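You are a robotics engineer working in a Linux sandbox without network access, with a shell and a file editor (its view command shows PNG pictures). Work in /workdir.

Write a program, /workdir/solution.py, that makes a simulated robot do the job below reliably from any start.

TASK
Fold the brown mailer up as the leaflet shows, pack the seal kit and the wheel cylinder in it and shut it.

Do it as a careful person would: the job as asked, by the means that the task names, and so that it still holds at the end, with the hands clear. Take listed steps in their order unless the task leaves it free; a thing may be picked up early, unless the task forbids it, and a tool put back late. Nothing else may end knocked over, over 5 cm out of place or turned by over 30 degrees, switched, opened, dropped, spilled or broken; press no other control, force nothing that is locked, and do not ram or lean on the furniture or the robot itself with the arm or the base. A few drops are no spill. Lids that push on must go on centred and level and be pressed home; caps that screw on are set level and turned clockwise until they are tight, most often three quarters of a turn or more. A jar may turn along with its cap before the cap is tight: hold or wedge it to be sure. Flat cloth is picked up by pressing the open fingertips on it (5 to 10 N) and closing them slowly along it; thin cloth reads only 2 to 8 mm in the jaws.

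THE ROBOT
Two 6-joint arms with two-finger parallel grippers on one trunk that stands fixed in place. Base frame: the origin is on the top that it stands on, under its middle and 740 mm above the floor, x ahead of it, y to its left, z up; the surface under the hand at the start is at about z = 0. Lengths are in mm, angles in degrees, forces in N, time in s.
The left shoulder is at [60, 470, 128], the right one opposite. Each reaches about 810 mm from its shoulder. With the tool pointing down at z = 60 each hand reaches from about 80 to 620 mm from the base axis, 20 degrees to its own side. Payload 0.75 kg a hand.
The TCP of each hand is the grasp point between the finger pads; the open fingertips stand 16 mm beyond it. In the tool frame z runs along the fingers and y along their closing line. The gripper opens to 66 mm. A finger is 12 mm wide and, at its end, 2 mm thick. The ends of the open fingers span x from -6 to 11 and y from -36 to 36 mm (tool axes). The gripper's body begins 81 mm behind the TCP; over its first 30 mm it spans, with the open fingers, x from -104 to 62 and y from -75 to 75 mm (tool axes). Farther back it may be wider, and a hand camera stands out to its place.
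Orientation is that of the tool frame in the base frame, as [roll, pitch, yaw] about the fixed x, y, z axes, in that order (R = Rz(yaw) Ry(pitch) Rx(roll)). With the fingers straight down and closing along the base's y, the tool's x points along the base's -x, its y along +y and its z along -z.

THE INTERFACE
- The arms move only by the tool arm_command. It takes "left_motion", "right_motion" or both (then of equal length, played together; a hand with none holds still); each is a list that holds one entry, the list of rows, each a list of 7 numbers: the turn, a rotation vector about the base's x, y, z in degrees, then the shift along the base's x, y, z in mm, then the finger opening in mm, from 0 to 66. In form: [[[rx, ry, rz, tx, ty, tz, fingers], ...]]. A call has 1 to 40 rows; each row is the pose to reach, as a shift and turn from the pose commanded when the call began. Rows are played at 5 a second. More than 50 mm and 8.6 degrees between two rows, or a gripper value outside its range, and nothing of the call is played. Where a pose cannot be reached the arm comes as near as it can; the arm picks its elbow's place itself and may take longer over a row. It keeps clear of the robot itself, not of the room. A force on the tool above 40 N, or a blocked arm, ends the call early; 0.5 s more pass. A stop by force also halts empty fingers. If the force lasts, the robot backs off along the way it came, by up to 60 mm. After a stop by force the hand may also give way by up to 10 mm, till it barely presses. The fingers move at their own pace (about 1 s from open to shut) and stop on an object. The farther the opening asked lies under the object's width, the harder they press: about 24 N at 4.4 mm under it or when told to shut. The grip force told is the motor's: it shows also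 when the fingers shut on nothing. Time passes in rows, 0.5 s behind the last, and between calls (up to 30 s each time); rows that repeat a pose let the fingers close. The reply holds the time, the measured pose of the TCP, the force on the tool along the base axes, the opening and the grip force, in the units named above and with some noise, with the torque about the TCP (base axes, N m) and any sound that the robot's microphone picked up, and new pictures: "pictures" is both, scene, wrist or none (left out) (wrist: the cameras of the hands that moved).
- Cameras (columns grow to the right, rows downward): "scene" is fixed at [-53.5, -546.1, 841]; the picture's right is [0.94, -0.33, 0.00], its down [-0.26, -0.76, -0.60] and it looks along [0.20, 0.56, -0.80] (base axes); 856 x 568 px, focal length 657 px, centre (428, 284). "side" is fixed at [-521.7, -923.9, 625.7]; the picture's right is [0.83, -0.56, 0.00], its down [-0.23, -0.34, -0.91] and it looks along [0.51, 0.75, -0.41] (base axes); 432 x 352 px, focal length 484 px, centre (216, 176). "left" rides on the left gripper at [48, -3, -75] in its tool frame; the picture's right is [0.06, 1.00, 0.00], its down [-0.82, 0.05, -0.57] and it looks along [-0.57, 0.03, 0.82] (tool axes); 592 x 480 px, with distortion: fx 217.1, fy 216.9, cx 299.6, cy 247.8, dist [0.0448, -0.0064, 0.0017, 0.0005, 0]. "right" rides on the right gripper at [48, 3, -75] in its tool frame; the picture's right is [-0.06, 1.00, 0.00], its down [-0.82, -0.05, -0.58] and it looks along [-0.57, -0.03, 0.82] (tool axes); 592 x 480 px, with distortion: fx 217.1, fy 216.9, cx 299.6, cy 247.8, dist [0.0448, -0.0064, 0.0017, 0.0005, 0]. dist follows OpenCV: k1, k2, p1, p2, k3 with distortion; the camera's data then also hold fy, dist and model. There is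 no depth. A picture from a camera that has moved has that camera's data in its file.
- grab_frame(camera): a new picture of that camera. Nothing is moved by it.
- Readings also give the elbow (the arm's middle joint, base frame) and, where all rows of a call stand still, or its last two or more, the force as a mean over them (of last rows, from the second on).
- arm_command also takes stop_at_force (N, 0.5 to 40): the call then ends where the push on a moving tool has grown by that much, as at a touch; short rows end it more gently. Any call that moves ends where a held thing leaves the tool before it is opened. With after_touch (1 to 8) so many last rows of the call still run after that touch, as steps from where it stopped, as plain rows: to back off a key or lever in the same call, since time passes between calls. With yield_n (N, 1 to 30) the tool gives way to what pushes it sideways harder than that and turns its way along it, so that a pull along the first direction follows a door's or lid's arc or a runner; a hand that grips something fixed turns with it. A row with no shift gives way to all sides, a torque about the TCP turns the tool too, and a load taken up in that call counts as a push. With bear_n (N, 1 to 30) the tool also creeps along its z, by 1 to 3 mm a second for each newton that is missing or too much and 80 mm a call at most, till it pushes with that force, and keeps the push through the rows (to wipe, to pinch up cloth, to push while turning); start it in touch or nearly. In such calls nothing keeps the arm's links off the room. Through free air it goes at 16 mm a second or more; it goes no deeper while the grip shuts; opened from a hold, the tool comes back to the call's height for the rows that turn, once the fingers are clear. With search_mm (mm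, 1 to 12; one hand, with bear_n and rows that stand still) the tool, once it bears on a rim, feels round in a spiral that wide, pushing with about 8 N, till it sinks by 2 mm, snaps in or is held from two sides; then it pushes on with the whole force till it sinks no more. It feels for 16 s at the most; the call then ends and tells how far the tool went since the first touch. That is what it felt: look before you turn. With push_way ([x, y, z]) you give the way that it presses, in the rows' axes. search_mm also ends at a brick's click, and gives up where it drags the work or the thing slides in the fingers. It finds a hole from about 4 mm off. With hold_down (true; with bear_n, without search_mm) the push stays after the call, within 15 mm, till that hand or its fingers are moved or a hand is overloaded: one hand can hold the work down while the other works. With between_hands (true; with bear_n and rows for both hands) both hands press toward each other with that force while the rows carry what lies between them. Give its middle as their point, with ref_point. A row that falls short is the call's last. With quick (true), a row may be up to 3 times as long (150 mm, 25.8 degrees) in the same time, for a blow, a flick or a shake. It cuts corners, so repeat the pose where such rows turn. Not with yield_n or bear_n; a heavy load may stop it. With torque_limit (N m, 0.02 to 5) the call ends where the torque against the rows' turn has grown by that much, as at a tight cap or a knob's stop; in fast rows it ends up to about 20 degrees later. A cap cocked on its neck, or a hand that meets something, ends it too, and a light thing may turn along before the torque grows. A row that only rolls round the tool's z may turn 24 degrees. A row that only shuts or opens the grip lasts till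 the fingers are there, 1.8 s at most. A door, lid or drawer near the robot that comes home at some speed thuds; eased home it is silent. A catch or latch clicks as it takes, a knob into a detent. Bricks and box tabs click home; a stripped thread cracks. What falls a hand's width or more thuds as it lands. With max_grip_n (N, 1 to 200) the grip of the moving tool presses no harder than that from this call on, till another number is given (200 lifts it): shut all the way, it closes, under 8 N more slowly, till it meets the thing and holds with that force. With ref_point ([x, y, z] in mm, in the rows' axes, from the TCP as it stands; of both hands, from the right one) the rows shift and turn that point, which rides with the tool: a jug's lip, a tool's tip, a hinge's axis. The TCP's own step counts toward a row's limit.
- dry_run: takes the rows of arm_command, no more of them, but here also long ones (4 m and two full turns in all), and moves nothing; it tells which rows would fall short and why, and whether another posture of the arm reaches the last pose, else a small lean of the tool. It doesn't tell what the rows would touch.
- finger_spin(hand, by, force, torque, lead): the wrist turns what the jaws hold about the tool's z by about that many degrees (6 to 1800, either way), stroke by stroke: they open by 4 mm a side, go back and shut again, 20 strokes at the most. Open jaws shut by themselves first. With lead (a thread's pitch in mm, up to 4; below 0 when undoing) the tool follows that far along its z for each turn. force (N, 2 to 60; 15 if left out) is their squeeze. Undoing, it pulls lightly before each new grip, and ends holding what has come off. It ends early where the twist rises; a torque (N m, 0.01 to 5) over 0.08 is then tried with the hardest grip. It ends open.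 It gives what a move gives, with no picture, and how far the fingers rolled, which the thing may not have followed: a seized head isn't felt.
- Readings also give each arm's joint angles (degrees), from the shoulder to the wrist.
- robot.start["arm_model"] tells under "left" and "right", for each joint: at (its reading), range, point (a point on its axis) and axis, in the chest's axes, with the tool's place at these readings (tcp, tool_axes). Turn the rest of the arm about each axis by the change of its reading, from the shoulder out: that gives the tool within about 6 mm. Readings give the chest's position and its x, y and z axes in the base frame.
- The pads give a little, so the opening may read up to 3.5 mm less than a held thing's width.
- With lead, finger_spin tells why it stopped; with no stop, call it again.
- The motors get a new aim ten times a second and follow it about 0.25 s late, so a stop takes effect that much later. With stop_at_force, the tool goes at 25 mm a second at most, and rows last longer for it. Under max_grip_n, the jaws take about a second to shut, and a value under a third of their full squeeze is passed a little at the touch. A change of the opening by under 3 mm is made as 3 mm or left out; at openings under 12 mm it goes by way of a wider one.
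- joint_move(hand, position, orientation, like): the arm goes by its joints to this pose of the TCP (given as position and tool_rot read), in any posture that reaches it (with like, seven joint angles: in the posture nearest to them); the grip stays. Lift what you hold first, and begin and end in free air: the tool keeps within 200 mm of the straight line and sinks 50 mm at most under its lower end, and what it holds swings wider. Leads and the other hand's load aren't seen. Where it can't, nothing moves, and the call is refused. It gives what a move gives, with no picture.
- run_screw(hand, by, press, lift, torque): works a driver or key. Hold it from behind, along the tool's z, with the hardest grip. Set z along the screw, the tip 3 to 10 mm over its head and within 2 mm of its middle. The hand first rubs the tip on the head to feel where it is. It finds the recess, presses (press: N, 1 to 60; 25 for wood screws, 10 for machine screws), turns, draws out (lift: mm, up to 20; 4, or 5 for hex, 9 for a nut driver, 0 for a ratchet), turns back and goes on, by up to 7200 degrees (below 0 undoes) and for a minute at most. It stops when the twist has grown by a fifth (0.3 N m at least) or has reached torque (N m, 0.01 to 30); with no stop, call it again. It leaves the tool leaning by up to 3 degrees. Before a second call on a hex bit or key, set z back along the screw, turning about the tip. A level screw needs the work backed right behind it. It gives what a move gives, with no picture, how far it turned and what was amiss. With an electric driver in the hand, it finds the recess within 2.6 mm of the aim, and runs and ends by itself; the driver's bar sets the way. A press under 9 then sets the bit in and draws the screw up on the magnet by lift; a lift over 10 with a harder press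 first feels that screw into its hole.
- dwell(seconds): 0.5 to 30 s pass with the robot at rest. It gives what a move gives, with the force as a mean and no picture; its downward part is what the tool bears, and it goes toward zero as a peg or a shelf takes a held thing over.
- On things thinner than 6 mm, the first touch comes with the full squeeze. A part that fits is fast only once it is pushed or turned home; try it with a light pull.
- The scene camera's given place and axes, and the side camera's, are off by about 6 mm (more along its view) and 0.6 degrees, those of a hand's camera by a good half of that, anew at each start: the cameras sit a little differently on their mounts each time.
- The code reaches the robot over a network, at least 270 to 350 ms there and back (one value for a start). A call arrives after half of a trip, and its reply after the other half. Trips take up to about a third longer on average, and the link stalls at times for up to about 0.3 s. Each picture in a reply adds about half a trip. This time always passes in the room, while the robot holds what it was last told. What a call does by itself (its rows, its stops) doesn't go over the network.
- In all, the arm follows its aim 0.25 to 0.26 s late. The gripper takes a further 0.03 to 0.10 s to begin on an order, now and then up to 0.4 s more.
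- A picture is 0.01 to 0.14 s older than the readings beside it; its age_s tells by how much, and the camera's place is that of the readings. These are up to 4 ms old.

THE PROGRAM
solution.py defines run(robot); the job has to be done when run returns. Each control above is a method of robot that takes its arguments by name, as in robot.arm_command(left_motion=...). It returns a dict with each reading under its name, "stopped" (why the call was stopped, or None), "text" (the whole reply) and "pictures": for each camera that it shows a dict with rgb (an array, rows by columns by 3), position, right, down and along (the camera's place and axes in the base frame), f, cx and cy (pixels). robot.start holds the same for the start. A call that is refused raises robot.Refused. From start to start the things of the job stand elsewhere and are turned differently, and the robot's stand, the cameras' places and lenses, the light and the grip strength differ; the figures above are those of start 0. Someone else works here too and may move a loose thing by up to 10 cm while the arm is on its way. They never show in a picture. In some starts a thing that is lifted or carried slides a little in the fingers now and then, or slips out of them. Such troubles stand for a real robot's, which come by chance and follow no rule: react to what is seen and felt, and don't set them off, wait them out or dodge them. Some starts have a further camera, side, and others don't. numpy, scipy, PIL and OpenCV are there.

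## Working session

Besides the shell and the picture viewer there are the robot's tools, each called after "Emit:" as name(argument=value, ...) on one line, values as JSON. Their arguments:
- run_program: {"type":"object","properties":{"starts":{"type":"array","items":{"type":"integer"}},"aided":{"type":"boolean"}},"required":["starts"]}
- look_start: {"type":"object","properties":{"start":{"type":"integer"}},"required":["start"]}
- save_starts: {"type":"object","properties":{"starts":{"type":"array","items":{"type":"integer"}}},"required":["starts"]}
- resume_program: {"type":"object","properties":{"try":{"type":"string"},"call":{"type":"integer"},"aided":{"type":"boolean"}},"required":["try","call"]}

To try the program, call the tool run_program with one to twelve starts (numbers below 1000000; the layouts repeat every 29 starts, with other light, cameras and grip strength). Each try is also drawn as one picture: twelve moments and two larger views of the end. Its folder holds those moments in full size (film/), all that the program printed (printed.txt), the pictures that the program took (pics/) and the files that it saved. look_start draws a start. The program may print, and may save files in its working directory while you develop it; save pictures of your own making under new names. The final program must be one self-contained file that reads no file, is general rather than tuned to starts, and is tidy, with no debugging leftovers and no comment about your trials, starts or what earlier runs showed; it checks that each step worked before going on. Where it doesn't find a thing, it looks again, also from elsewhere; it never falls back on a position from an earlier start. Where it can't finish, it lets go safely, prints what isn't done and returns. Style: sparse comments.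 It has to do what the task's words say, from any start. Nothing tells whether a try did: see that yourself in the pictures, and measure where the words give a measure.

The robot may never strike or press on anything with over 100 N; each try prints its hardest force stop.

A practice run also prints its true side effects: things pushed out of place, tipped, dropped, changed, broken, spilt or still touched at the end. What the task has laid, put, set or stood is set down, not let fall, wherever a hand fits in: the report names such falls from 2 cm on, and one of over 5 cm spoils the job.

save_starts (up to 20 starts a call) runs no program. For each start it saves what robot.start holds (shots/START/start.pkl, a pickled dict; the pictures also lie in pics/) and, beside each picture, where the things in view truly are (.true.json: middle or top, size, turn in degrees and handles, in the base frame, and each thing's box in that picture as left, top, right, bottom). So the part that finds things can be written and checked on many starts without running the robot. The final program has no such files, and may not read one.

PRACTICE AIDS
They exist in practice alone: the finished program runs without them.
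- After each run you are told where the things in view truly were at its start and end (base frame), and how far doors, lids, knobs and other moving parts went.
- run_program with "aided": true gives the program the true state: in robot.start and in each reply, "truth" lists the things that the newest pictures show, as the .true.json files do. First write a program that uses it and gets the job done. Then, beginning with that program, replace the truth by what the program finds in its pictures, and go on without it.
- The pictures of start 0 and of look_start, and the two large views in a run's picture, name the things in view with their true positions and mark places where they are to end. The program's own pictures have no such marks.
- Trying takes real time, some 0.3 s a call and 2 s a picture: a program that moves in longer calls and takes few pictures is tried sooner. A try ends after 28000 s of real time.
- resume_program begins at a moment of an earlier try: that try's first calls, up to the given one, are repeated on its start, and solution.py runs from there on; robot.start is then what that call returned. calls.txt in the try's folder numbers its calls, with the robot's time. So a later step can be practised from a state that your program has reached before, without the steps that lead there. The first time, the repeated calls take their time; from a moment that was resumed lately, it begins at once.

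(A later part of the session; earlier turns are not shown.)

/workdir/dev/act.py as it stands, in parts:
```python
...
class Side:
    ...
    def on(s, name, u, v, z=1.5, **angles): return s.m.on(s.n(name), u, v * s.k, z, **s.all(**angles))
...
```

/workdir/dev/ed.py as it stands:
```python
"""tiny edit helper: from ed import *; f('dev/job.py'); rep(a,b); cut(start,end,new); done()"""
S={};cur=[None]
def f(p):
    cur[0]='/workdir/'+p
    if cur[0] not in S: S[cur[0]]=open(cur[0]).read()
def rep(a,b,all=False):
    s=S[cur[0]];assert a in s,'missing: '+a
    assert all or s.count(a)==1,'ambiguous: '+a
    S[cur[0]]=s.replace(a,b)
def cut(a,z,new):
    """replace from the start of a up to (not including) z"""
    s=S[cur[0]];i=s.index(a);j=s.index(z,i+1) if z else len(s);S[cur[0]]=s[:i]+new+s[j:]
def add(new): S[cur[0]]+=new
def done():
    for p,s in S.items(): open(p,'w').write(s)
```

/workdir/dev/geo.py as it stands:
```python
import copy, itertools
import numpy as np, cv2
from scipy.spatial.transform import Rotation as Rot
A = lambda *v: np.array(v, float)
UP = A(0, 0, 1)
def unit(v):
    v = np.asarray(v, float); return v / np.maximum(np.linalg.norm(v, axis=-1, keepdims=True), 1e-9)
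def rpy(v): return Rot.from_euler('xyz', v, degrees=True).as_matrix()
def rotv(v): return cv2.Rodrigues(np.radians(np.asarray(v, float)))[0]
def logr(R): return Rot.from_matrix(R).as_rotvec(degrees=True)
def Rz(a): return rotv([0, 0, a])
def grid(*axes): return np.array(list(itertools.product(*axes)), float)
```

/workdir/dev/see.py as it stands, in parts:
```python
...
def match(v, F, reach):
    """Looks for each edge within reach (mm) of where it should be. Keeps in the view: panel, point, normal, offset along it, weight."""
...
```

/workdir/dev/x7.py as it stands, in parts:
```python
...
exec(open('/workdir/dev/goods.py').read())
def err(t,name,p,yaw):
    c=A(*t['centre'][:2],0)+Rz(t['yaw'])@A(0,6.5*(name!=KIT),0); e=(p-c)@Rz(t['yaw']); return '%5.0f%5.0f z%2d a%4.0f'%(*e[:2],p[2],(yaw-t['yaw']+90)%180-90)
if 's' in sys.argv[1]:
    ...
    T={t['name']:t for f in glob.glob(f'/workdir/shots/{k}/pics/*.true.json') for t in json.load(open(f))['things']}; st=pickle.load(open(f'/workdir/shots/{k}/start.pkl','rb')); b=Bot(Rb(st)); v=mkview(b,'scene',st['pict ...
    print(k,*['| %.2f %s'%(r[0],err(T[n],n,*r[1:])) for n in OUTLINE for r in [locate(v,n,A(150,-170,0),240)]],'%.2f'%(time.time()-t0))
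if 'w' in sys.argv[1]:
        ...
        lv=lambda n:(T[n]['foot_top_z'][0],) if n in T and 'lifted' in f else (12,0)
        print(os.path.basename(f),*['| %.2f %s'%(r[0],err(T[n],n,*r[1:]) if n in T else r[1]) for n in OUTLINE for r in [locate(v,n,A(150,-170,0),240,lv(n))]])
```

```bash
cd /workdir/dev; cat > goods.py <<'E'
KIT, CYLINDER = 'seal kit', 'wheel cylinder'
OUTLINE = {KIT: (73, 47, 8), CYLINDER: (76, 28, 13)}
def plan(v, centre, yaw, half):
    """Blue light and brownness of a picture as seen from above, on the level of centre and turned by yaw, a pixel to the mm."""
    R = Rz(yaw); H = v.M.T @ np.c_[R[:, :2], centre - R @ A(half, half, 0) - v.p]
    flat = cv2.GaussianBlur(cv2.warpPerspective(v.img, H, (2 * half + 1,) * 2, flags=cv2.INTER_LINEAR | cv2.WARP_INVERSE_MAP, borderValue=(np.nan,) * 3), (5, 5), 0)
    return flat[..., 0] - flat[..., 1] / 5, flat[..., 1]
def locate(v, name, near, reach):
    """Looks for a patch of the thing's size that is less brown than the wood round it. near is on the level that it lies on. Returns place and yaw, or None."""
    length, width, height = OUTLINE[name]; half = int(reach + 50); blue, brown = plan(v, near + height * UP, 0, half); seen = np.isfinite(brown); found = []
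    if seen.sum() < 3000: return None
    unseen = cv2.dilate(np.uint8(~seen), np.ones((7, 7)))
    for cut in np.percentile(brown[seen], 70) - A(.2, .35, .5, .65):
        cool = cv2.morphologyEx(np.uint8(brown < cut), cv2.MORPH_OPEN, cv2.getStructuringElement(cv2.MORPH_ELLIPSE, (13, 13)))
        for c in cv2.findContours(cool, cv2.RETR_EXTERNAL, cv2.CHAIN_APPROX_NONE)[0]:
            M = cv2.moments(c)
            if not .6 < M['m00'] / length / width < 1.6: continue
            patch = cv2.fillPoly(cool * 0, [c], 1); ring = (cv2.dilate(patch, np.ones((21, 21))) > patch) & seen; shine = np.nanmean(blue[patch > 0]) - blue[ring].mean()
            if (shine > .3) != (name == KIT): continue
            yaw = np.degrees(np.arctan2(2 * M['mu11'], M['mu20'] - M['mu02'])) / 2; size = np.ptp(c[:, 0] @ Rz(yaw)[:2, :2], axis=0) + 1
            misfit = np.hypot(*(size - (length, width)) / (12, 7)) + 5 * max(0, .8 - M['m00'] / size.prod()) + 5 * unseen[c[:, 0, 1], c[:, 0, 0]].mean()
            found.append((misfit, near + A(M['m10'], M['m01'], 0) / M['m00'] - A(half, half, 0), yaw, size, shine))
    return min(found, key=lambda k: k[0], default=(9, A(0,0,0), 0, 0, 0))
E
python3 - <<'E'
from ed import *
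f('dev/x7.py')
rep("def err(t,name,p,yaw):","def err(t,name,p,yaw,size,shine):")
rep("return '%5.0f%5.0f z%2d a%4.0f'%(*e[:2],p[2],(yaw-t['yaw']+90)%180-90)","return '%5.0f%5.0f z%2d a%4.0f %s %.2f'%(*e[:2],p[2],(yaw-t['yaw']+90)%180-90,size,shine) if p.any() else ''")
rep("locate(v,n,A(150,-170,0),240)","locate(v,n,A(150,-170,12),240)")
rep("locate(v,n,A(150,-170,0),240,lv(n))","locate(v,n,A(150,-170,lv(n)[0]),240)")
done()
E
python3 x7.py sw | grep -v "^[0-9a-z_.]* | 9.00  | 9.00 *$"
```

```text
0 | 0.93    -0   -9 z12 a  -1 [76.2 53.2] 0.53 | 0.51    -0   -8 z12 a  -1 [73.4 28.6] 0.14 0.05
1 | 1.40    -1    6 z12 a   1 [85.7 53.4] 0.53 | 0.81     0    5 z12 a  -1 [75.2 29. ] 0.18 0.06
2 | 2.17    12   -3 z12 a  -3 [84.9 60.5] 0.46 | 0.94    13   -3 z12 a  -2 [76.  28.4] 0.18 0.04
3 | 1.64    20   -5 z12 a  -2 [80.2 57.6] 0.57 | 1.22    20   -5 z12 a  -2 [76.5 33.5] 0.12 0.04
4 | 1.41    -7  -16 z12 a   1 [84.8 54.1] 0.41 | 0.61    -9  -17 z12 a   2 [76.3 29.4] 0.19 0.03
5 | 1.53     9   -3 z12 a   1 [89.5 51.6] 0.36 | 9.00  0.03
6 | 9.00  | 0.93    -7   -8 z12 a   3 [71.8 29.3] 0.10 0.03
7 | 1.56     1    1 z12 a   3 [83.7 56. ] 0.58 | 0.77     3    3 z12 a   2 [79.1 30.2] 0.13 0.03
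8 | 9.00  | 0.57   -19   -0 z12 a  -0 [77.5 28.2] 0.18 0.03
9 | 1.69     2   -2 z12 a   3 [88. 55.] 0.41 | 1.01     4   -3 z12 a   2 [80.2 28.4] 0.14 0.03
10 | 6.41   -12   22 z12 a  39 [88.1 70.1] 0.45 | 3.58   100   42 z12 a  50 [78.1 26.2] -0.48 0.04
11 | 3.24    19  -22 z12 a  -6 [84.9 68.2] 0.46 | 1.90    19  -19 z12 a  -4 [76.1 35.2] 0.12 0.06
12 | 1.35   -11    0 z12 a  -1 [85.6 52.9] 0.36 | 1.16   -11   -1 z12 a  -3 [82.2 31.8] 0.03 0.04
13 | 1.77    17    3 z12 a   4 [82.3 58.2] 0.38 | 1.32    19    4 z12 a   1 [72.4 33.9] 0.16 0.04
14 | 9.00  | 2.59    -9   -5 z12 a  -6 [74.4 26.7] 0.20 0.03
15 | 1.51    -5   16 z12 a  -1 [79.9 56.8] 0.64 | 0.68    -4   14 z12 a  -1 [76.7 29.9] 0.19 0.04
16 | 1.08    -9    4 z12 a  -1 [77.  54.2] 0.50 | 1.00   -10    4 z12 a  -2 [74.8 32.6] 0.24 0.03
17 | 0.79     3   -7 z12 a   1 [76.8 52. ] 0.41 | 0.90     5   -6 z12 a  -0 [77.3 29.9] 0.17 0.05
18 | 1.51     7   13 z12 a   2 [83.1 55.7] 0.53 | 0.88     8   11 z12 a   2 [80.1 29.4] 0.14 0.04
19 | 9.00  | 2.95   -23   76 z12 a -82 [67.6 31.9] 0.29 0.03
20 | 9.00  | 1.95    -2    5 z12 a  -0 [74.3 35.1] 0.19 0.03
21 | 1.64    10   -2 z12 a   2 [79. 54.] 0.66 | 0.71    10    1 z12 a   0 [76.2 30.9] 0.13 0.03
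22 | 1.46    -0    2 z12 a   1 [87.1 53.1] 0.54 | 0.95     1    3 z12 a   2 [79.5 30.4] 0.17 0.04
23 | 1.24    -3  -13 z12 a   1 [77.5 55.3] 0.53 | 3.75   -17  140 z12 a  23 [66.4 44.2] -0.00 0.03
24 | 9.00  | 9.00  0.02
25 | 3.68     6    3 z12 a   0 [74.4 65.1] 0.36 | 2.07     8    2 z12 a  -2 [67.6 29.8] 0.16 0.04
26 | 1.21    -8   -3 z12 a   1 [77.  55.1] 0.57 | 0.88    -8   -4 z12 a  -1 [72.7 25.2] 0.20 0.03
27 | 3.91   -11    1 z12 a  12 [88.9 63.2] 0.52 | 4.06   234  -32 z12 a   9 [89.2 28.7] 0.26 0.05
28 | 2.09     3    3 z12 a   3 [83.7 60.2] 0.40 | 0.84     2    2 z12 a   2 [75.3 26.4] 0.14 0.05
530_high_right.pkl | 0.82     3   -1 z12 a  -0 [78.3 51.8] 0.54 | 9.00 
533_above_right.pkl | 0.94     5   -0 z12 a  -2 [79.2 52.5] 0.61 | 4.46   172   77 z12 a -85 [88.1 50.2] 0.17
537_lifted_right.pkl | 9.00  | 5.74   189  153 z12 a -24 [57.3 44.4] -0.09
556_goods_right.pkl | 0.31     1    0 z12 a  -0 [74.1 49.1] 0.95 | 6.57   168  -86 z12 a  41 [69.  40.7] -0.67
559_high_right.pkl | 9.00  | 0.41     2   -1 z12 a  -1 [76.6 27.3] 0.07
562_above_right.pkl | 9.00  | 0.54     4   -1 z12 a  -1 [78.1 27.3] 0.08
567_lifted_right.pkl | 9.00  | 4.08     6   -1 z130 a  -3 [82.  27.8] -0.41
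675_goods_right.pkl | 4.37    10   -0 z12 a  27 [84.1 57. ] 0.62 | 0.47     1    2 z12 a  -0 [75.2 27.8] 0.22
677_goods_right.pkl | 4.33    10   -0 z12 a  27 [83.4 57. ] 0.65 | 0.47     1    2 z12 a  -0 [75.2 27.8] 0.22
679_goods_right.pkl | 4.20    10    0 z12 a  27 [82.8 56.4] 0.62 | 0.45     1    2 z12 a  -0 [75.2 27.8] 0.21
682_high_right.pkl | 0.71     2    4 z12 a  -1 [77.6 51.2] 0.60 | 9.00 
685_above_right.pkl | 0.80     3    4 z12 a  -1 [78.6 51.6] 0.55 | 9.00 
690_lifted_right.pkl | 3.66     3    4 z127 a  -1 [81.8 52.3] 0.50 | 9.00 
709_goods_right.pkl | 0.35     3    1 z12 a   0 [73.6 49.4] 0.95 | 3.06    16  -74 z12 a -11 [81.4 44.7] -0.21
712_high_right.pkl | 1.14     2   -4 z12 a  -1 [75.7 39.1] 0.56 | 0.39     1    3 z12 a  -0 [75.2 28.7] 0.20
717_above_right.pkl | 9.00  | 0.77     2    2 z12 a  -1 [79.3 30.6] 0.01
722_lifted_right.pkl | 9.00  | 3.62     3    2 z128 a  -0 [82.4 27. ] -0.22
```

```bash
cd /workdir/dev; sed -i 's/shine = np.nanmean(blue\[patch > 0\]) - blue\[ring\].mean()/shine = np.nanpercentile(blue[patch > 0], 20) - np.median(blue[ring])/; s/(shine > .3) != (name == KIT)/(shine > 0) != (name == KIT)/' goods.py; python3 x7.py sw | python3 -c "
import sys,re
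K=[];C=[]
for l in sys.stdin:
    for L,x in zip((K,C),l.split('|')[1:]):
        k=re.match(r' ([\d.]+) +(\S+) +(\S+) .*\] (\S+)',x)
        if k and float(k[1])<2.2: L.append((float(k[4]),l.split()[0][:3])+(('FAR',) if abs(float(k[2]))+abs(float(k[3]))>45 else ()))
print(sorted(K));print(sorted(C))"
```

```text
[(0.08, '12'), (0.1, '28'), (0.17, '2'), (0.19, '4'), (0.21, '9'), (0.23, '712'), (0.26, '5'), (0.27, '1'), (0.28, '7'), (0.31, '22'), (0.36, '17'), (0.36, '18'), (0.37, '16'), (0.37, '23'), (0.38, '15'), (0.38, '3'), (0.41, '685'), (0.42, '26'), (0.45, '21'), (0.46, '0'), (0.47, '533'), (0.48, '530'), (0.51, '682'), (0.76, '709'), (0.85, '556')]
[(-0.52, '12'), (-0.43, '17'), (-0.36, '8'), (-0.35, '28'), (-0.34, '11'), (-0.32, '562'), (-0.29, '6'), (-0.29, '9'), (-0.28, '13'), (-0.28, '717'), (-0.27, '1'), (-0.27, '18'), (-0.26, '20'), (-0.22, '559'), (-0.22, '7'), (-0.2, '2'), (-0.2, '22'), (-0.19, '21'), (-0.17, '4'), (-0.17, '679'), (-0.16, '15'), (-0.16, '3'), (-0.16, '677'), (-0.15, '0'), (-0.15, '675'), (-0.14, '712'), (-0.13, '26'), (-0.08, '16'), (-0.08, '25')]
```

```bash
cd /workdir; cat b.sh; wc -l dev/*.py
```

```text
#!/bin/bash
# b.sh 'python lines': dev build
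cd /workdir; (cat dev/geo.py dev/box.py dev/arm.py dev/see.py dev/act.py dev/job.py dev/dbg.py; for a in "$@"; do if [ -f "$a" ]; then cat "$a"; else echo "$a"; fi; done) > solution.py; python3 -m py_compile solution.py
    98 dev/act.py
   162 dev/arm.py
    35 dev/box.py
    12 dev/c.py
    30 dev/cal4.py
    49 dev/chk.py
    70 dev/dbg.py
    13 dev/e10.py
    15 dev/ed.py
    12 dev/geo.py
    23 dev/goods.py
   343 dev/job.py
    15 dev/lay.py
    71 dev/lib0.py
    72 dev/plan.py
   169 dev/see.py
     8 dev/t1.py
    14 dev/t2.py
    30 dev/t3.py
    10 dev/tab.py
    22 dev/tl.py
    54 dev/track.py
    39 dev/tt.py
    21 dev/util.py
    24 dev/vt.py
     6 dev/x1.py
    17 dev/x2.py
    11 dev/x3.py
    34 dev/x4.py
    16 dev/x5.py
    11 dev/x6.py
    15 dev/x7.py
    11 dev/x8.py
  1532 total
```

```bash
cd /workdir; cat dev/geo.py dev/box.py dev/arm.py
```

```text
import copy, itertools
import numpy as np, cv2
from scipy.spatial.transform import Rotation as Rot
A = lambda *v: np.array(v, float)
UP = A(0, 0, 1)
def unit(v):
    v = np.asarray(v, float); return v / np.maximum(np.linalg.norm(v, axis=-1, keepdims=True), 1e-9)
def rpy(v): return Rot.from_euler('xyz', v, degrees=True).as_matrix()
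def rotv(v): return cv2.Rodrigues(np.radians(np.asarray(v, float)))[0]
def logr(R): return Rot.from_matrix(R).as_rotvec(degrees=True)
def Rz(a): return rotv([0, 0, a])
def grid(*axes): return np.array(list(itertools.product(*axes)), float)
def mirrored(half): return half + [(u, -v) for u, v in half[::-1] if v]
def panels():
    """name: (parent, point on the crease, way in which the flat panel points, outline)"""
    P = dict(base=(None, (0, 0), (1, 0), mirrored([(-51.5, 88.2), (51.5, 88.2)])),
             front=('base', (-51.5, 0), (-1, 0), mirrored([(-106, 0), (-109, 7.4), (-116.6, 10.5), (-116.6, 85), (-51.5, 85)])),
             back=('base', (51.5, 0), (1, 0), mirrored([(51.5, 85), (116.5, 85)])),
             lid=('back', (116.5, 0), (1, 0), mirrored([(116.5, 77), (216.1, 77)])),
             tuck=('lid', (216.1, 0), (1, 0), mirrored([(216.1, 72.6), (255, 72.4), (263, 70), (268.5, 65.6), (272.3, 60), (274.2, 52)])))
    ear = [(54.5, 85), (58, 132.3), (98.4, 132.3), (113, 106.3), (114.8, 85)]
    wing = [(120, 77), (124.5, 97.7), (131.8, 108.4), (141, 118), (150.7, 126), (160.3, 132.8), (189.5, 132.9), (209, 77)]
    band = lambda w0, v0, w1, v1: [(-w0, v0), (-w1, v1), (w1, v1), (w0, v0)]
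    for s, n in ((1, 'L'), (-1, 'R')):
        for name, parent, v, poly in (('fear', 'front', 85, [(-u, v) for u, v in ear]), ('bear', 'back', 85, ear), ('wing', 'lid', 77, wing),
                                      ('outer', 'base', 88.2, band(52.9, 88.2, 52.9, 153.2)), ('top', 'outer' + n, 153.2, band(48.7, 153.2, 48.7, 160)),
                                      ('inner', 'top' + n, 160, band(48.7, 160, 45.7, 223))):
            P[name + n] = (parent, (0, s * v), (0, s), [(u, s * v) for u, v in poly])
    return P
PANELS = panels()
class Mailer:
    """Pose and crease angles. Its frame: origin under the middle of the floor, u toward the lid, v to the left."""
    def __init__(s):
        s.p, s.yaw, s.angle = np.zeros(3), 0., dict.fromkeys(PANELS, 0.)
    def at(s, *p): return s.p + Rz(s.yaw) @ A(*p)
    def way(s, *p): return Rz(s.yaw) @ A(*p)
    def local(s, p): return (p - s.p) @ Rz(s.yaw)
    def aim(s, heading, tilt, roll=0): return aim(heading + s.yaw, tilt, roll)
    def frames(s, **angle):
        F = {}
        for name, (parent, at, out, _) in PANELS.items():
            if parent is None: F[name] = Rz(s.yaw), s.p; continue
            R, t = F[parent]; h = A(*at, 1.5); Q = rotv(A(out[1], -out[0], 0) * angle.get(name, s.angle[name]))
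            F[name] = R @ Q, t + R @ (h - Q @ h)
        return F
    def on(s, name, u, v, z=1.5, **angle):
        R, t = s.frames(**angle)[name]; return R @ A(u, v, z) + t
def frame(z, x):
    z = unit(z); x = unit(np.asarray(x, float) - z * np.dot(x, z))
    return np.column_stack([x, np.cross(z, x), z])
DOWN = frame([0, 0, -1], [-1, 0, 0])
def aim(heading, tilt, roll=0):
    """Fingers lean by tilt from straight down toward heading; at roll 0 they close across that heading."""
    return Rz(heading) @ rotv([0, -tilt, 0]) @ Rz(roll) @ DOWN
JOINTS = [0, 1, 3, 4, 5, 6]
TIP = A(2., 0, 16)
class Kin:
    def __init__(s, m, chest):
        s.q0 = A(*m['at'])[JOINTS]; s.range = np.array(m['range'], float)[JOINTS] + (1.5, -1.5)
        s.axis = [unit(m['axis'][j]) for j in JOINTS]; s.point = [A(*m['point'][j]) + chest for j in JOINTS]
        s.tcp = A(*m['tcp']) + chest
        U, _, V = np.linalg.svd(np.array(m['tool_axes'], float).T); s.tool = U @ V
    def warped(s, e):
        """The same arm with errors in the zeros of its joints, and with its foot shifted and tilted."""
        k = copy.copy(s); Q = rotv(e[9:12]); move = lambda p: Q @ (p - s.point[0]) + s.point[0] + e[6:9]
        k.q0, k.axis, k.point, k.tcp, k.tool = s.q0 - e[:6], [Q @ a for a in s.axis], [move(p) for p in s.point], move(s.tcp), Q @ s.tool
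        return k
    def fk(s, q, full=False):
        R, t, ax, pt = np.eye(3), np.zeros(3), [], []
        for a0, p0, d in zip(s.axis, s.point, q - s.q0):
            a, p = R @ a0, R @ p0 + t; ax.append(a); pt.append(p)
            Q = rotv(a * d); R = Q @ R; t = Q @ (t - p) + p
        p, R = R @ s.tcp + t, R @ s.tool
        if not full: return p, R
        ax, pt = np.array(ax), np.array(pt)
        return p, R, np.r_[np.radians(np.cross(ax, p - pt)).T, ax.T], pt
    def ik(s, p, R, q, turn=3, off=A(0, 0, 0)):
        W = A(1, 1, 1, turn, turn, turn)
        for _ in range(60):
            p1, R1, J, _ = s.fk(q, True); p1 = p1 + R1 @ off
            if off.any(): J[:3] += np.radians(np.cross(J[3:].T, R1 @ off)).T
            e = np.r_[p - p1, np.degrees(cv2.Rodrigues(R @ R1.T)[0].ravel())] * W
            if np.abs(e).max() < .02: break
            pull = (J.T @ (W * e)); J = J * W[:, None] * np.where(pull > 0, q < s.range[:, 1], q > s.range[:, 0]); d = np.linalg.solve(J.T @ J + np.eye(6) * .01, J.T @ e)
            q = np.clip(q + d * min(1, 15 / np.abs(d).max()), *s.range.T)
        return q, np.abs(e).max()
    def solve(s, p, R):
        """Joint angles for a pose with the wrist bent downward, or None."""
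        w = p - R[:, 2] * 200 - s.point[0]; w0 = s.point[4] - s.point[0]
        q1 = s.q0[0] + s.axis[0][2] * ((np.degrees(np.arctan2(w[1], w[0]) - np.arctan2(w0[1], w0[0])) + 180) % 360 - 180)
        for q6 in (0, 120, -120):
            q, err = s.ik(p, R, A(q1, 10, 100, 0, 60, q6))
            if err < 1 and q[4] > 0 and abs(q[3]) < 150: return q
class Hand:
    def __init__(s, bot, name):
        s.bot, s.name = bot, name
        s.real = s.kin = Kin(bot.last['arm_model'][name], A(0, 0, round(bot.last['chest position'][2])))
        s.way = np.zeros(6); s.bias = np.zeros(6)
        s.drag = A(.22, 1., .45, .12, .18, .05); s.doubt = np.array([np.diag([.1, (.35 * f) ** 2]) for f in s.drag]); s.learnt = s.q()
        s.aim = s.q(); s.cmd = s.kin.fk(s.aim + s.lead(s.aim))
        s.grip = float(np.clip(round(s.width()), 0, 66))
    def get(s, k): return np.array(s.bot.last[s.name + '_' + k], float)
    def width(s): return float(s.get('gripper_width'))
    def read(s): return s.get('position'), rpy(s.get('tool_rot'))
    def q(s):
        q = s.get('joint angles')[JOINTS]; p, R, J, _ = s.kin.fk(q, True); J = J[:3]
        return q + J.T @ np.linalg.solve(J @ J.T + np.eye(3) * .3, s.get('position') - p)
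    def true(s): return s.real.fk(s.q())
    def tip(s, off=TIP):
        p, R = s.true(); return p + R @ off
    def lead(s, q):
        """How far the command has to run ahead of each joint: sag under the arm's weight and friction."""
        r = s.stretch(q)
        return A(0, -.55 * r, -.45, 0, -.05, 0) + s.drag * s.way * A(1, .35 + .75 * r, 1, 1, 1, 1) + s.bias
    def stretch(s, q):
        pt = s.kin.fk(q, True)[3]; return np.linalg.norm(pt[4, :2] - pt[0, :2]) / 450
    def learn(s):
        """Takes what the joints still lack, at rest in free air, into the estimates of sag and friction."""
        q = s.q(); miss = s.aim - q; moved = np.abs(q - s.learnt).max()
        for j, w in enumerate(s.way * A(1, .35 + .75 * s.stretch(q), 1, 1, 1, 1)):
            P = s.doubt[j] + np.diag([.02 + min(moved, 40) * .002, .0005]); H = A(1, w); K = P @ H / (H @ P @ H)
            s.bias[j] += K[0] * miss[j]; s.drag[j] = np.clip(s.drag[j] + K[1] * miss[j], 0, 2); s.doubt[j] = P - np.outer(K, H @ P)
        s.aim = s.learnt = q
    def rebase(s):
        s.cmd = s.read(); s.aim = s.q(); s.way = np.zeros(6); s.bias = np.zeros(6)
    def sunk(s, by): s.cmd = s.cmd[0] + by, s.cmd[1]
    def aimed(s, off=TIP):
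        p, R = s.real.fk(s.aim); return p + R @ off, R
    def rows(s, way, speed, turn, off):
        p, R = s.aimed(off); q = s.aim; g = s.grip; out = []
        for w in way:
            w = (*w, None, None)
            p1 = p if w[0] is None else np.asarray(w[0], float); R1 = R if w[1] is None else w[1]; g1 = g if w[2] is None else w[2]
            d = logr(R1 @ R.T)
            n = max(1, int(np.ceil(max(np.linalg.norm(p1 - p) / speed, np.linalg.norm(d) / turn) - 1e-3)))
            for k in range(1, n + 1):
                Rk = rotv(d * k / n) @ R; pk = p + (p1 - p) * k / n
                q, err = s.real.ik(pk - Rk @ off, Rk, q)
                if err > 1: log('UNREACHABLE', s.name, pk, q, err); q = s.real.ik(pk, Rk, q, .6, off)[0]
                out.append((q, g + (g1 - g) * k / n))
            p, R, g = p1, R1, g1
        return out
    def swing(s, p, R, grip, off=TIP):
        """Rows to a pose far off: the point goes straight, the wrist turns the way its joints allow."""
        q0, q1 = s.aim, s.real.solve(p - R @ off, R); p0 = s.aimed(off)[0]
        if q1 is None or abs(q1 - q0)[3:].max() < 60: return [(p, R, grip)]
        Rs = [s.real.fk(q0 + (q1 - q0) * t)[1] for t in np.linspace(0, 1, 9)]
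        return [(p0 + (p - p0) * k / 8, Rs[k], grip) for k in range(1, 9)]
    def play(s, rows):
        p0, R0 = s.cmd; out = []
        for q, s.grip in rows:
            s.way = np.clip(s.way + (q - s.aim) / .08, -1, 1); s.aim = q
            p, R = s.kin.fk(q + s.lead(q)); step, turn = p - s.cmd[0], logr(R @ s.cmd[1].T)
            k = 1 / max(1, np.linalg.norm(step) / 49, np.linalg.norm(turn) / 8.5)
            s.cmd = p, R = s.cmd[0] + k * step, rotv(k * turn) @ s.cmd[1]
            out.append([*map(float, logr(R @ R0.T)), *map(float, p - p0), float(s.grip)])
        return [out]
class Blocked(Exception):
    """A move met something."""
class Failed(Exception):
    """A step cannot be done."""
DOWNWARD = dict(push_way=[0, 0, -1])
class Bot:
    def __init__(s, robot):
        s.r = robot; s.last = robot.start; s.box = Mailer(); s.holds = {}; s.seated = set(); s.clicks = 0; s.station = s.packed = None
        s.L, s.R = s.hands = Hand(s, 'left'), Hand(s, 'right')
    def call(s, name, **a):
        r = getattr(s.r, name)(**a)
        if 'left_position' in r: s.last = r
        s.clicks += 'click' in r.get('text', '')
        return r
    def go(s, ways, speed=30, turn=6.5, hold=1, off=TIP, renew=True, **kw):
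        """Moves hands through waypoints (place, orientation, opening). It goes on after a stop that was not their fault."""
        rows = {h: h.rows(w, speed, turn, off) for h, w in ways.items()}; n = max(len(v) for v in rows.values()) + hold; i = stops = 0
        for v in rows.values(): v += [v[-1]] * (n - len(v))
        while i < n:
            r = s.call('arm_command', **{h.name + '_motion': h.play(v[i:i + 40]) for h, v in rows.items()}, **kw)
            if not r['stopped']:
                for h in ways:
                    if h.name + ' hand out of reach' in r['text']: h.rebase()
                i += 40; continue
            stops += 1; guilty = [h for h in s.hands if '(%s hand)' % h.name in r['text'] and 'left the tool' not in r['stopped']]
            for h in s.hands: h.rebase()
            for h in list(s.holds):
                tag, force = s.holds.pop(h)
                if h in ways: continue
                if renew and force: before = h.tip(); s.press([h], force * (.85 if h in guilty else 1), tag); s.box.p = s.box.p + (h.tip() - before) * (.8, .8, 0)
                else: s.holds[h] = None if tag != 'wall' else tag, 0
            if stops > 2 or any(h in ways for h in guilty): raise Blocked
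            i += int(np.argmin(sum(np.array([np.abs(q - h.aim).max() for q, _ in v[i:i + 40]]) for h, v in rows.items())))
        return r
    def press(s, hands, force, tag):
        """Bears down on the work, and keeps doing so."""
        for f in force * A(1, .8, .6):
            try: s.go({h: [(None,)] for h in hands}, hold=7, bear_n=float(f), **DOWNWARD); break
            except Blocked: continue
        s.holds.update(dict.fromkeys(hands, (tag, f)))
    def holding(s, h, tag): return s.holds.get(h, (None,))[0] == tag
    def settle(s, goals, off=TIP, tol=1., n=3):
        for _ in range(n):
            bad = {h: [g] for h, g in goals.items() if np.linalg.norm(h.tip(off) - g[0]) > tol}
            for h in goals: h.learn()
            if not bad: break
            s.go(bad, off=off)
    def resync(s, h):
        """Sets the commanded pose anew, in free air, after pressing has shifted it."""
        s.holds.pop(h, None); h.cmd = p, R = h.kin.fk(h.aim + h.lead(h.aim))
        try: s.call('joint_move', hand=h.name, position=[*map(float, p)], orientation=[*map(float, Rot.from_matrix(R).as_euler('xyz', degrees=True))])
        except s.r.Refused: log('REFUSED'); h.cmd = h.kin.fk(h.q() + h.lead(h.aim)); h.aim = h.q()
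```

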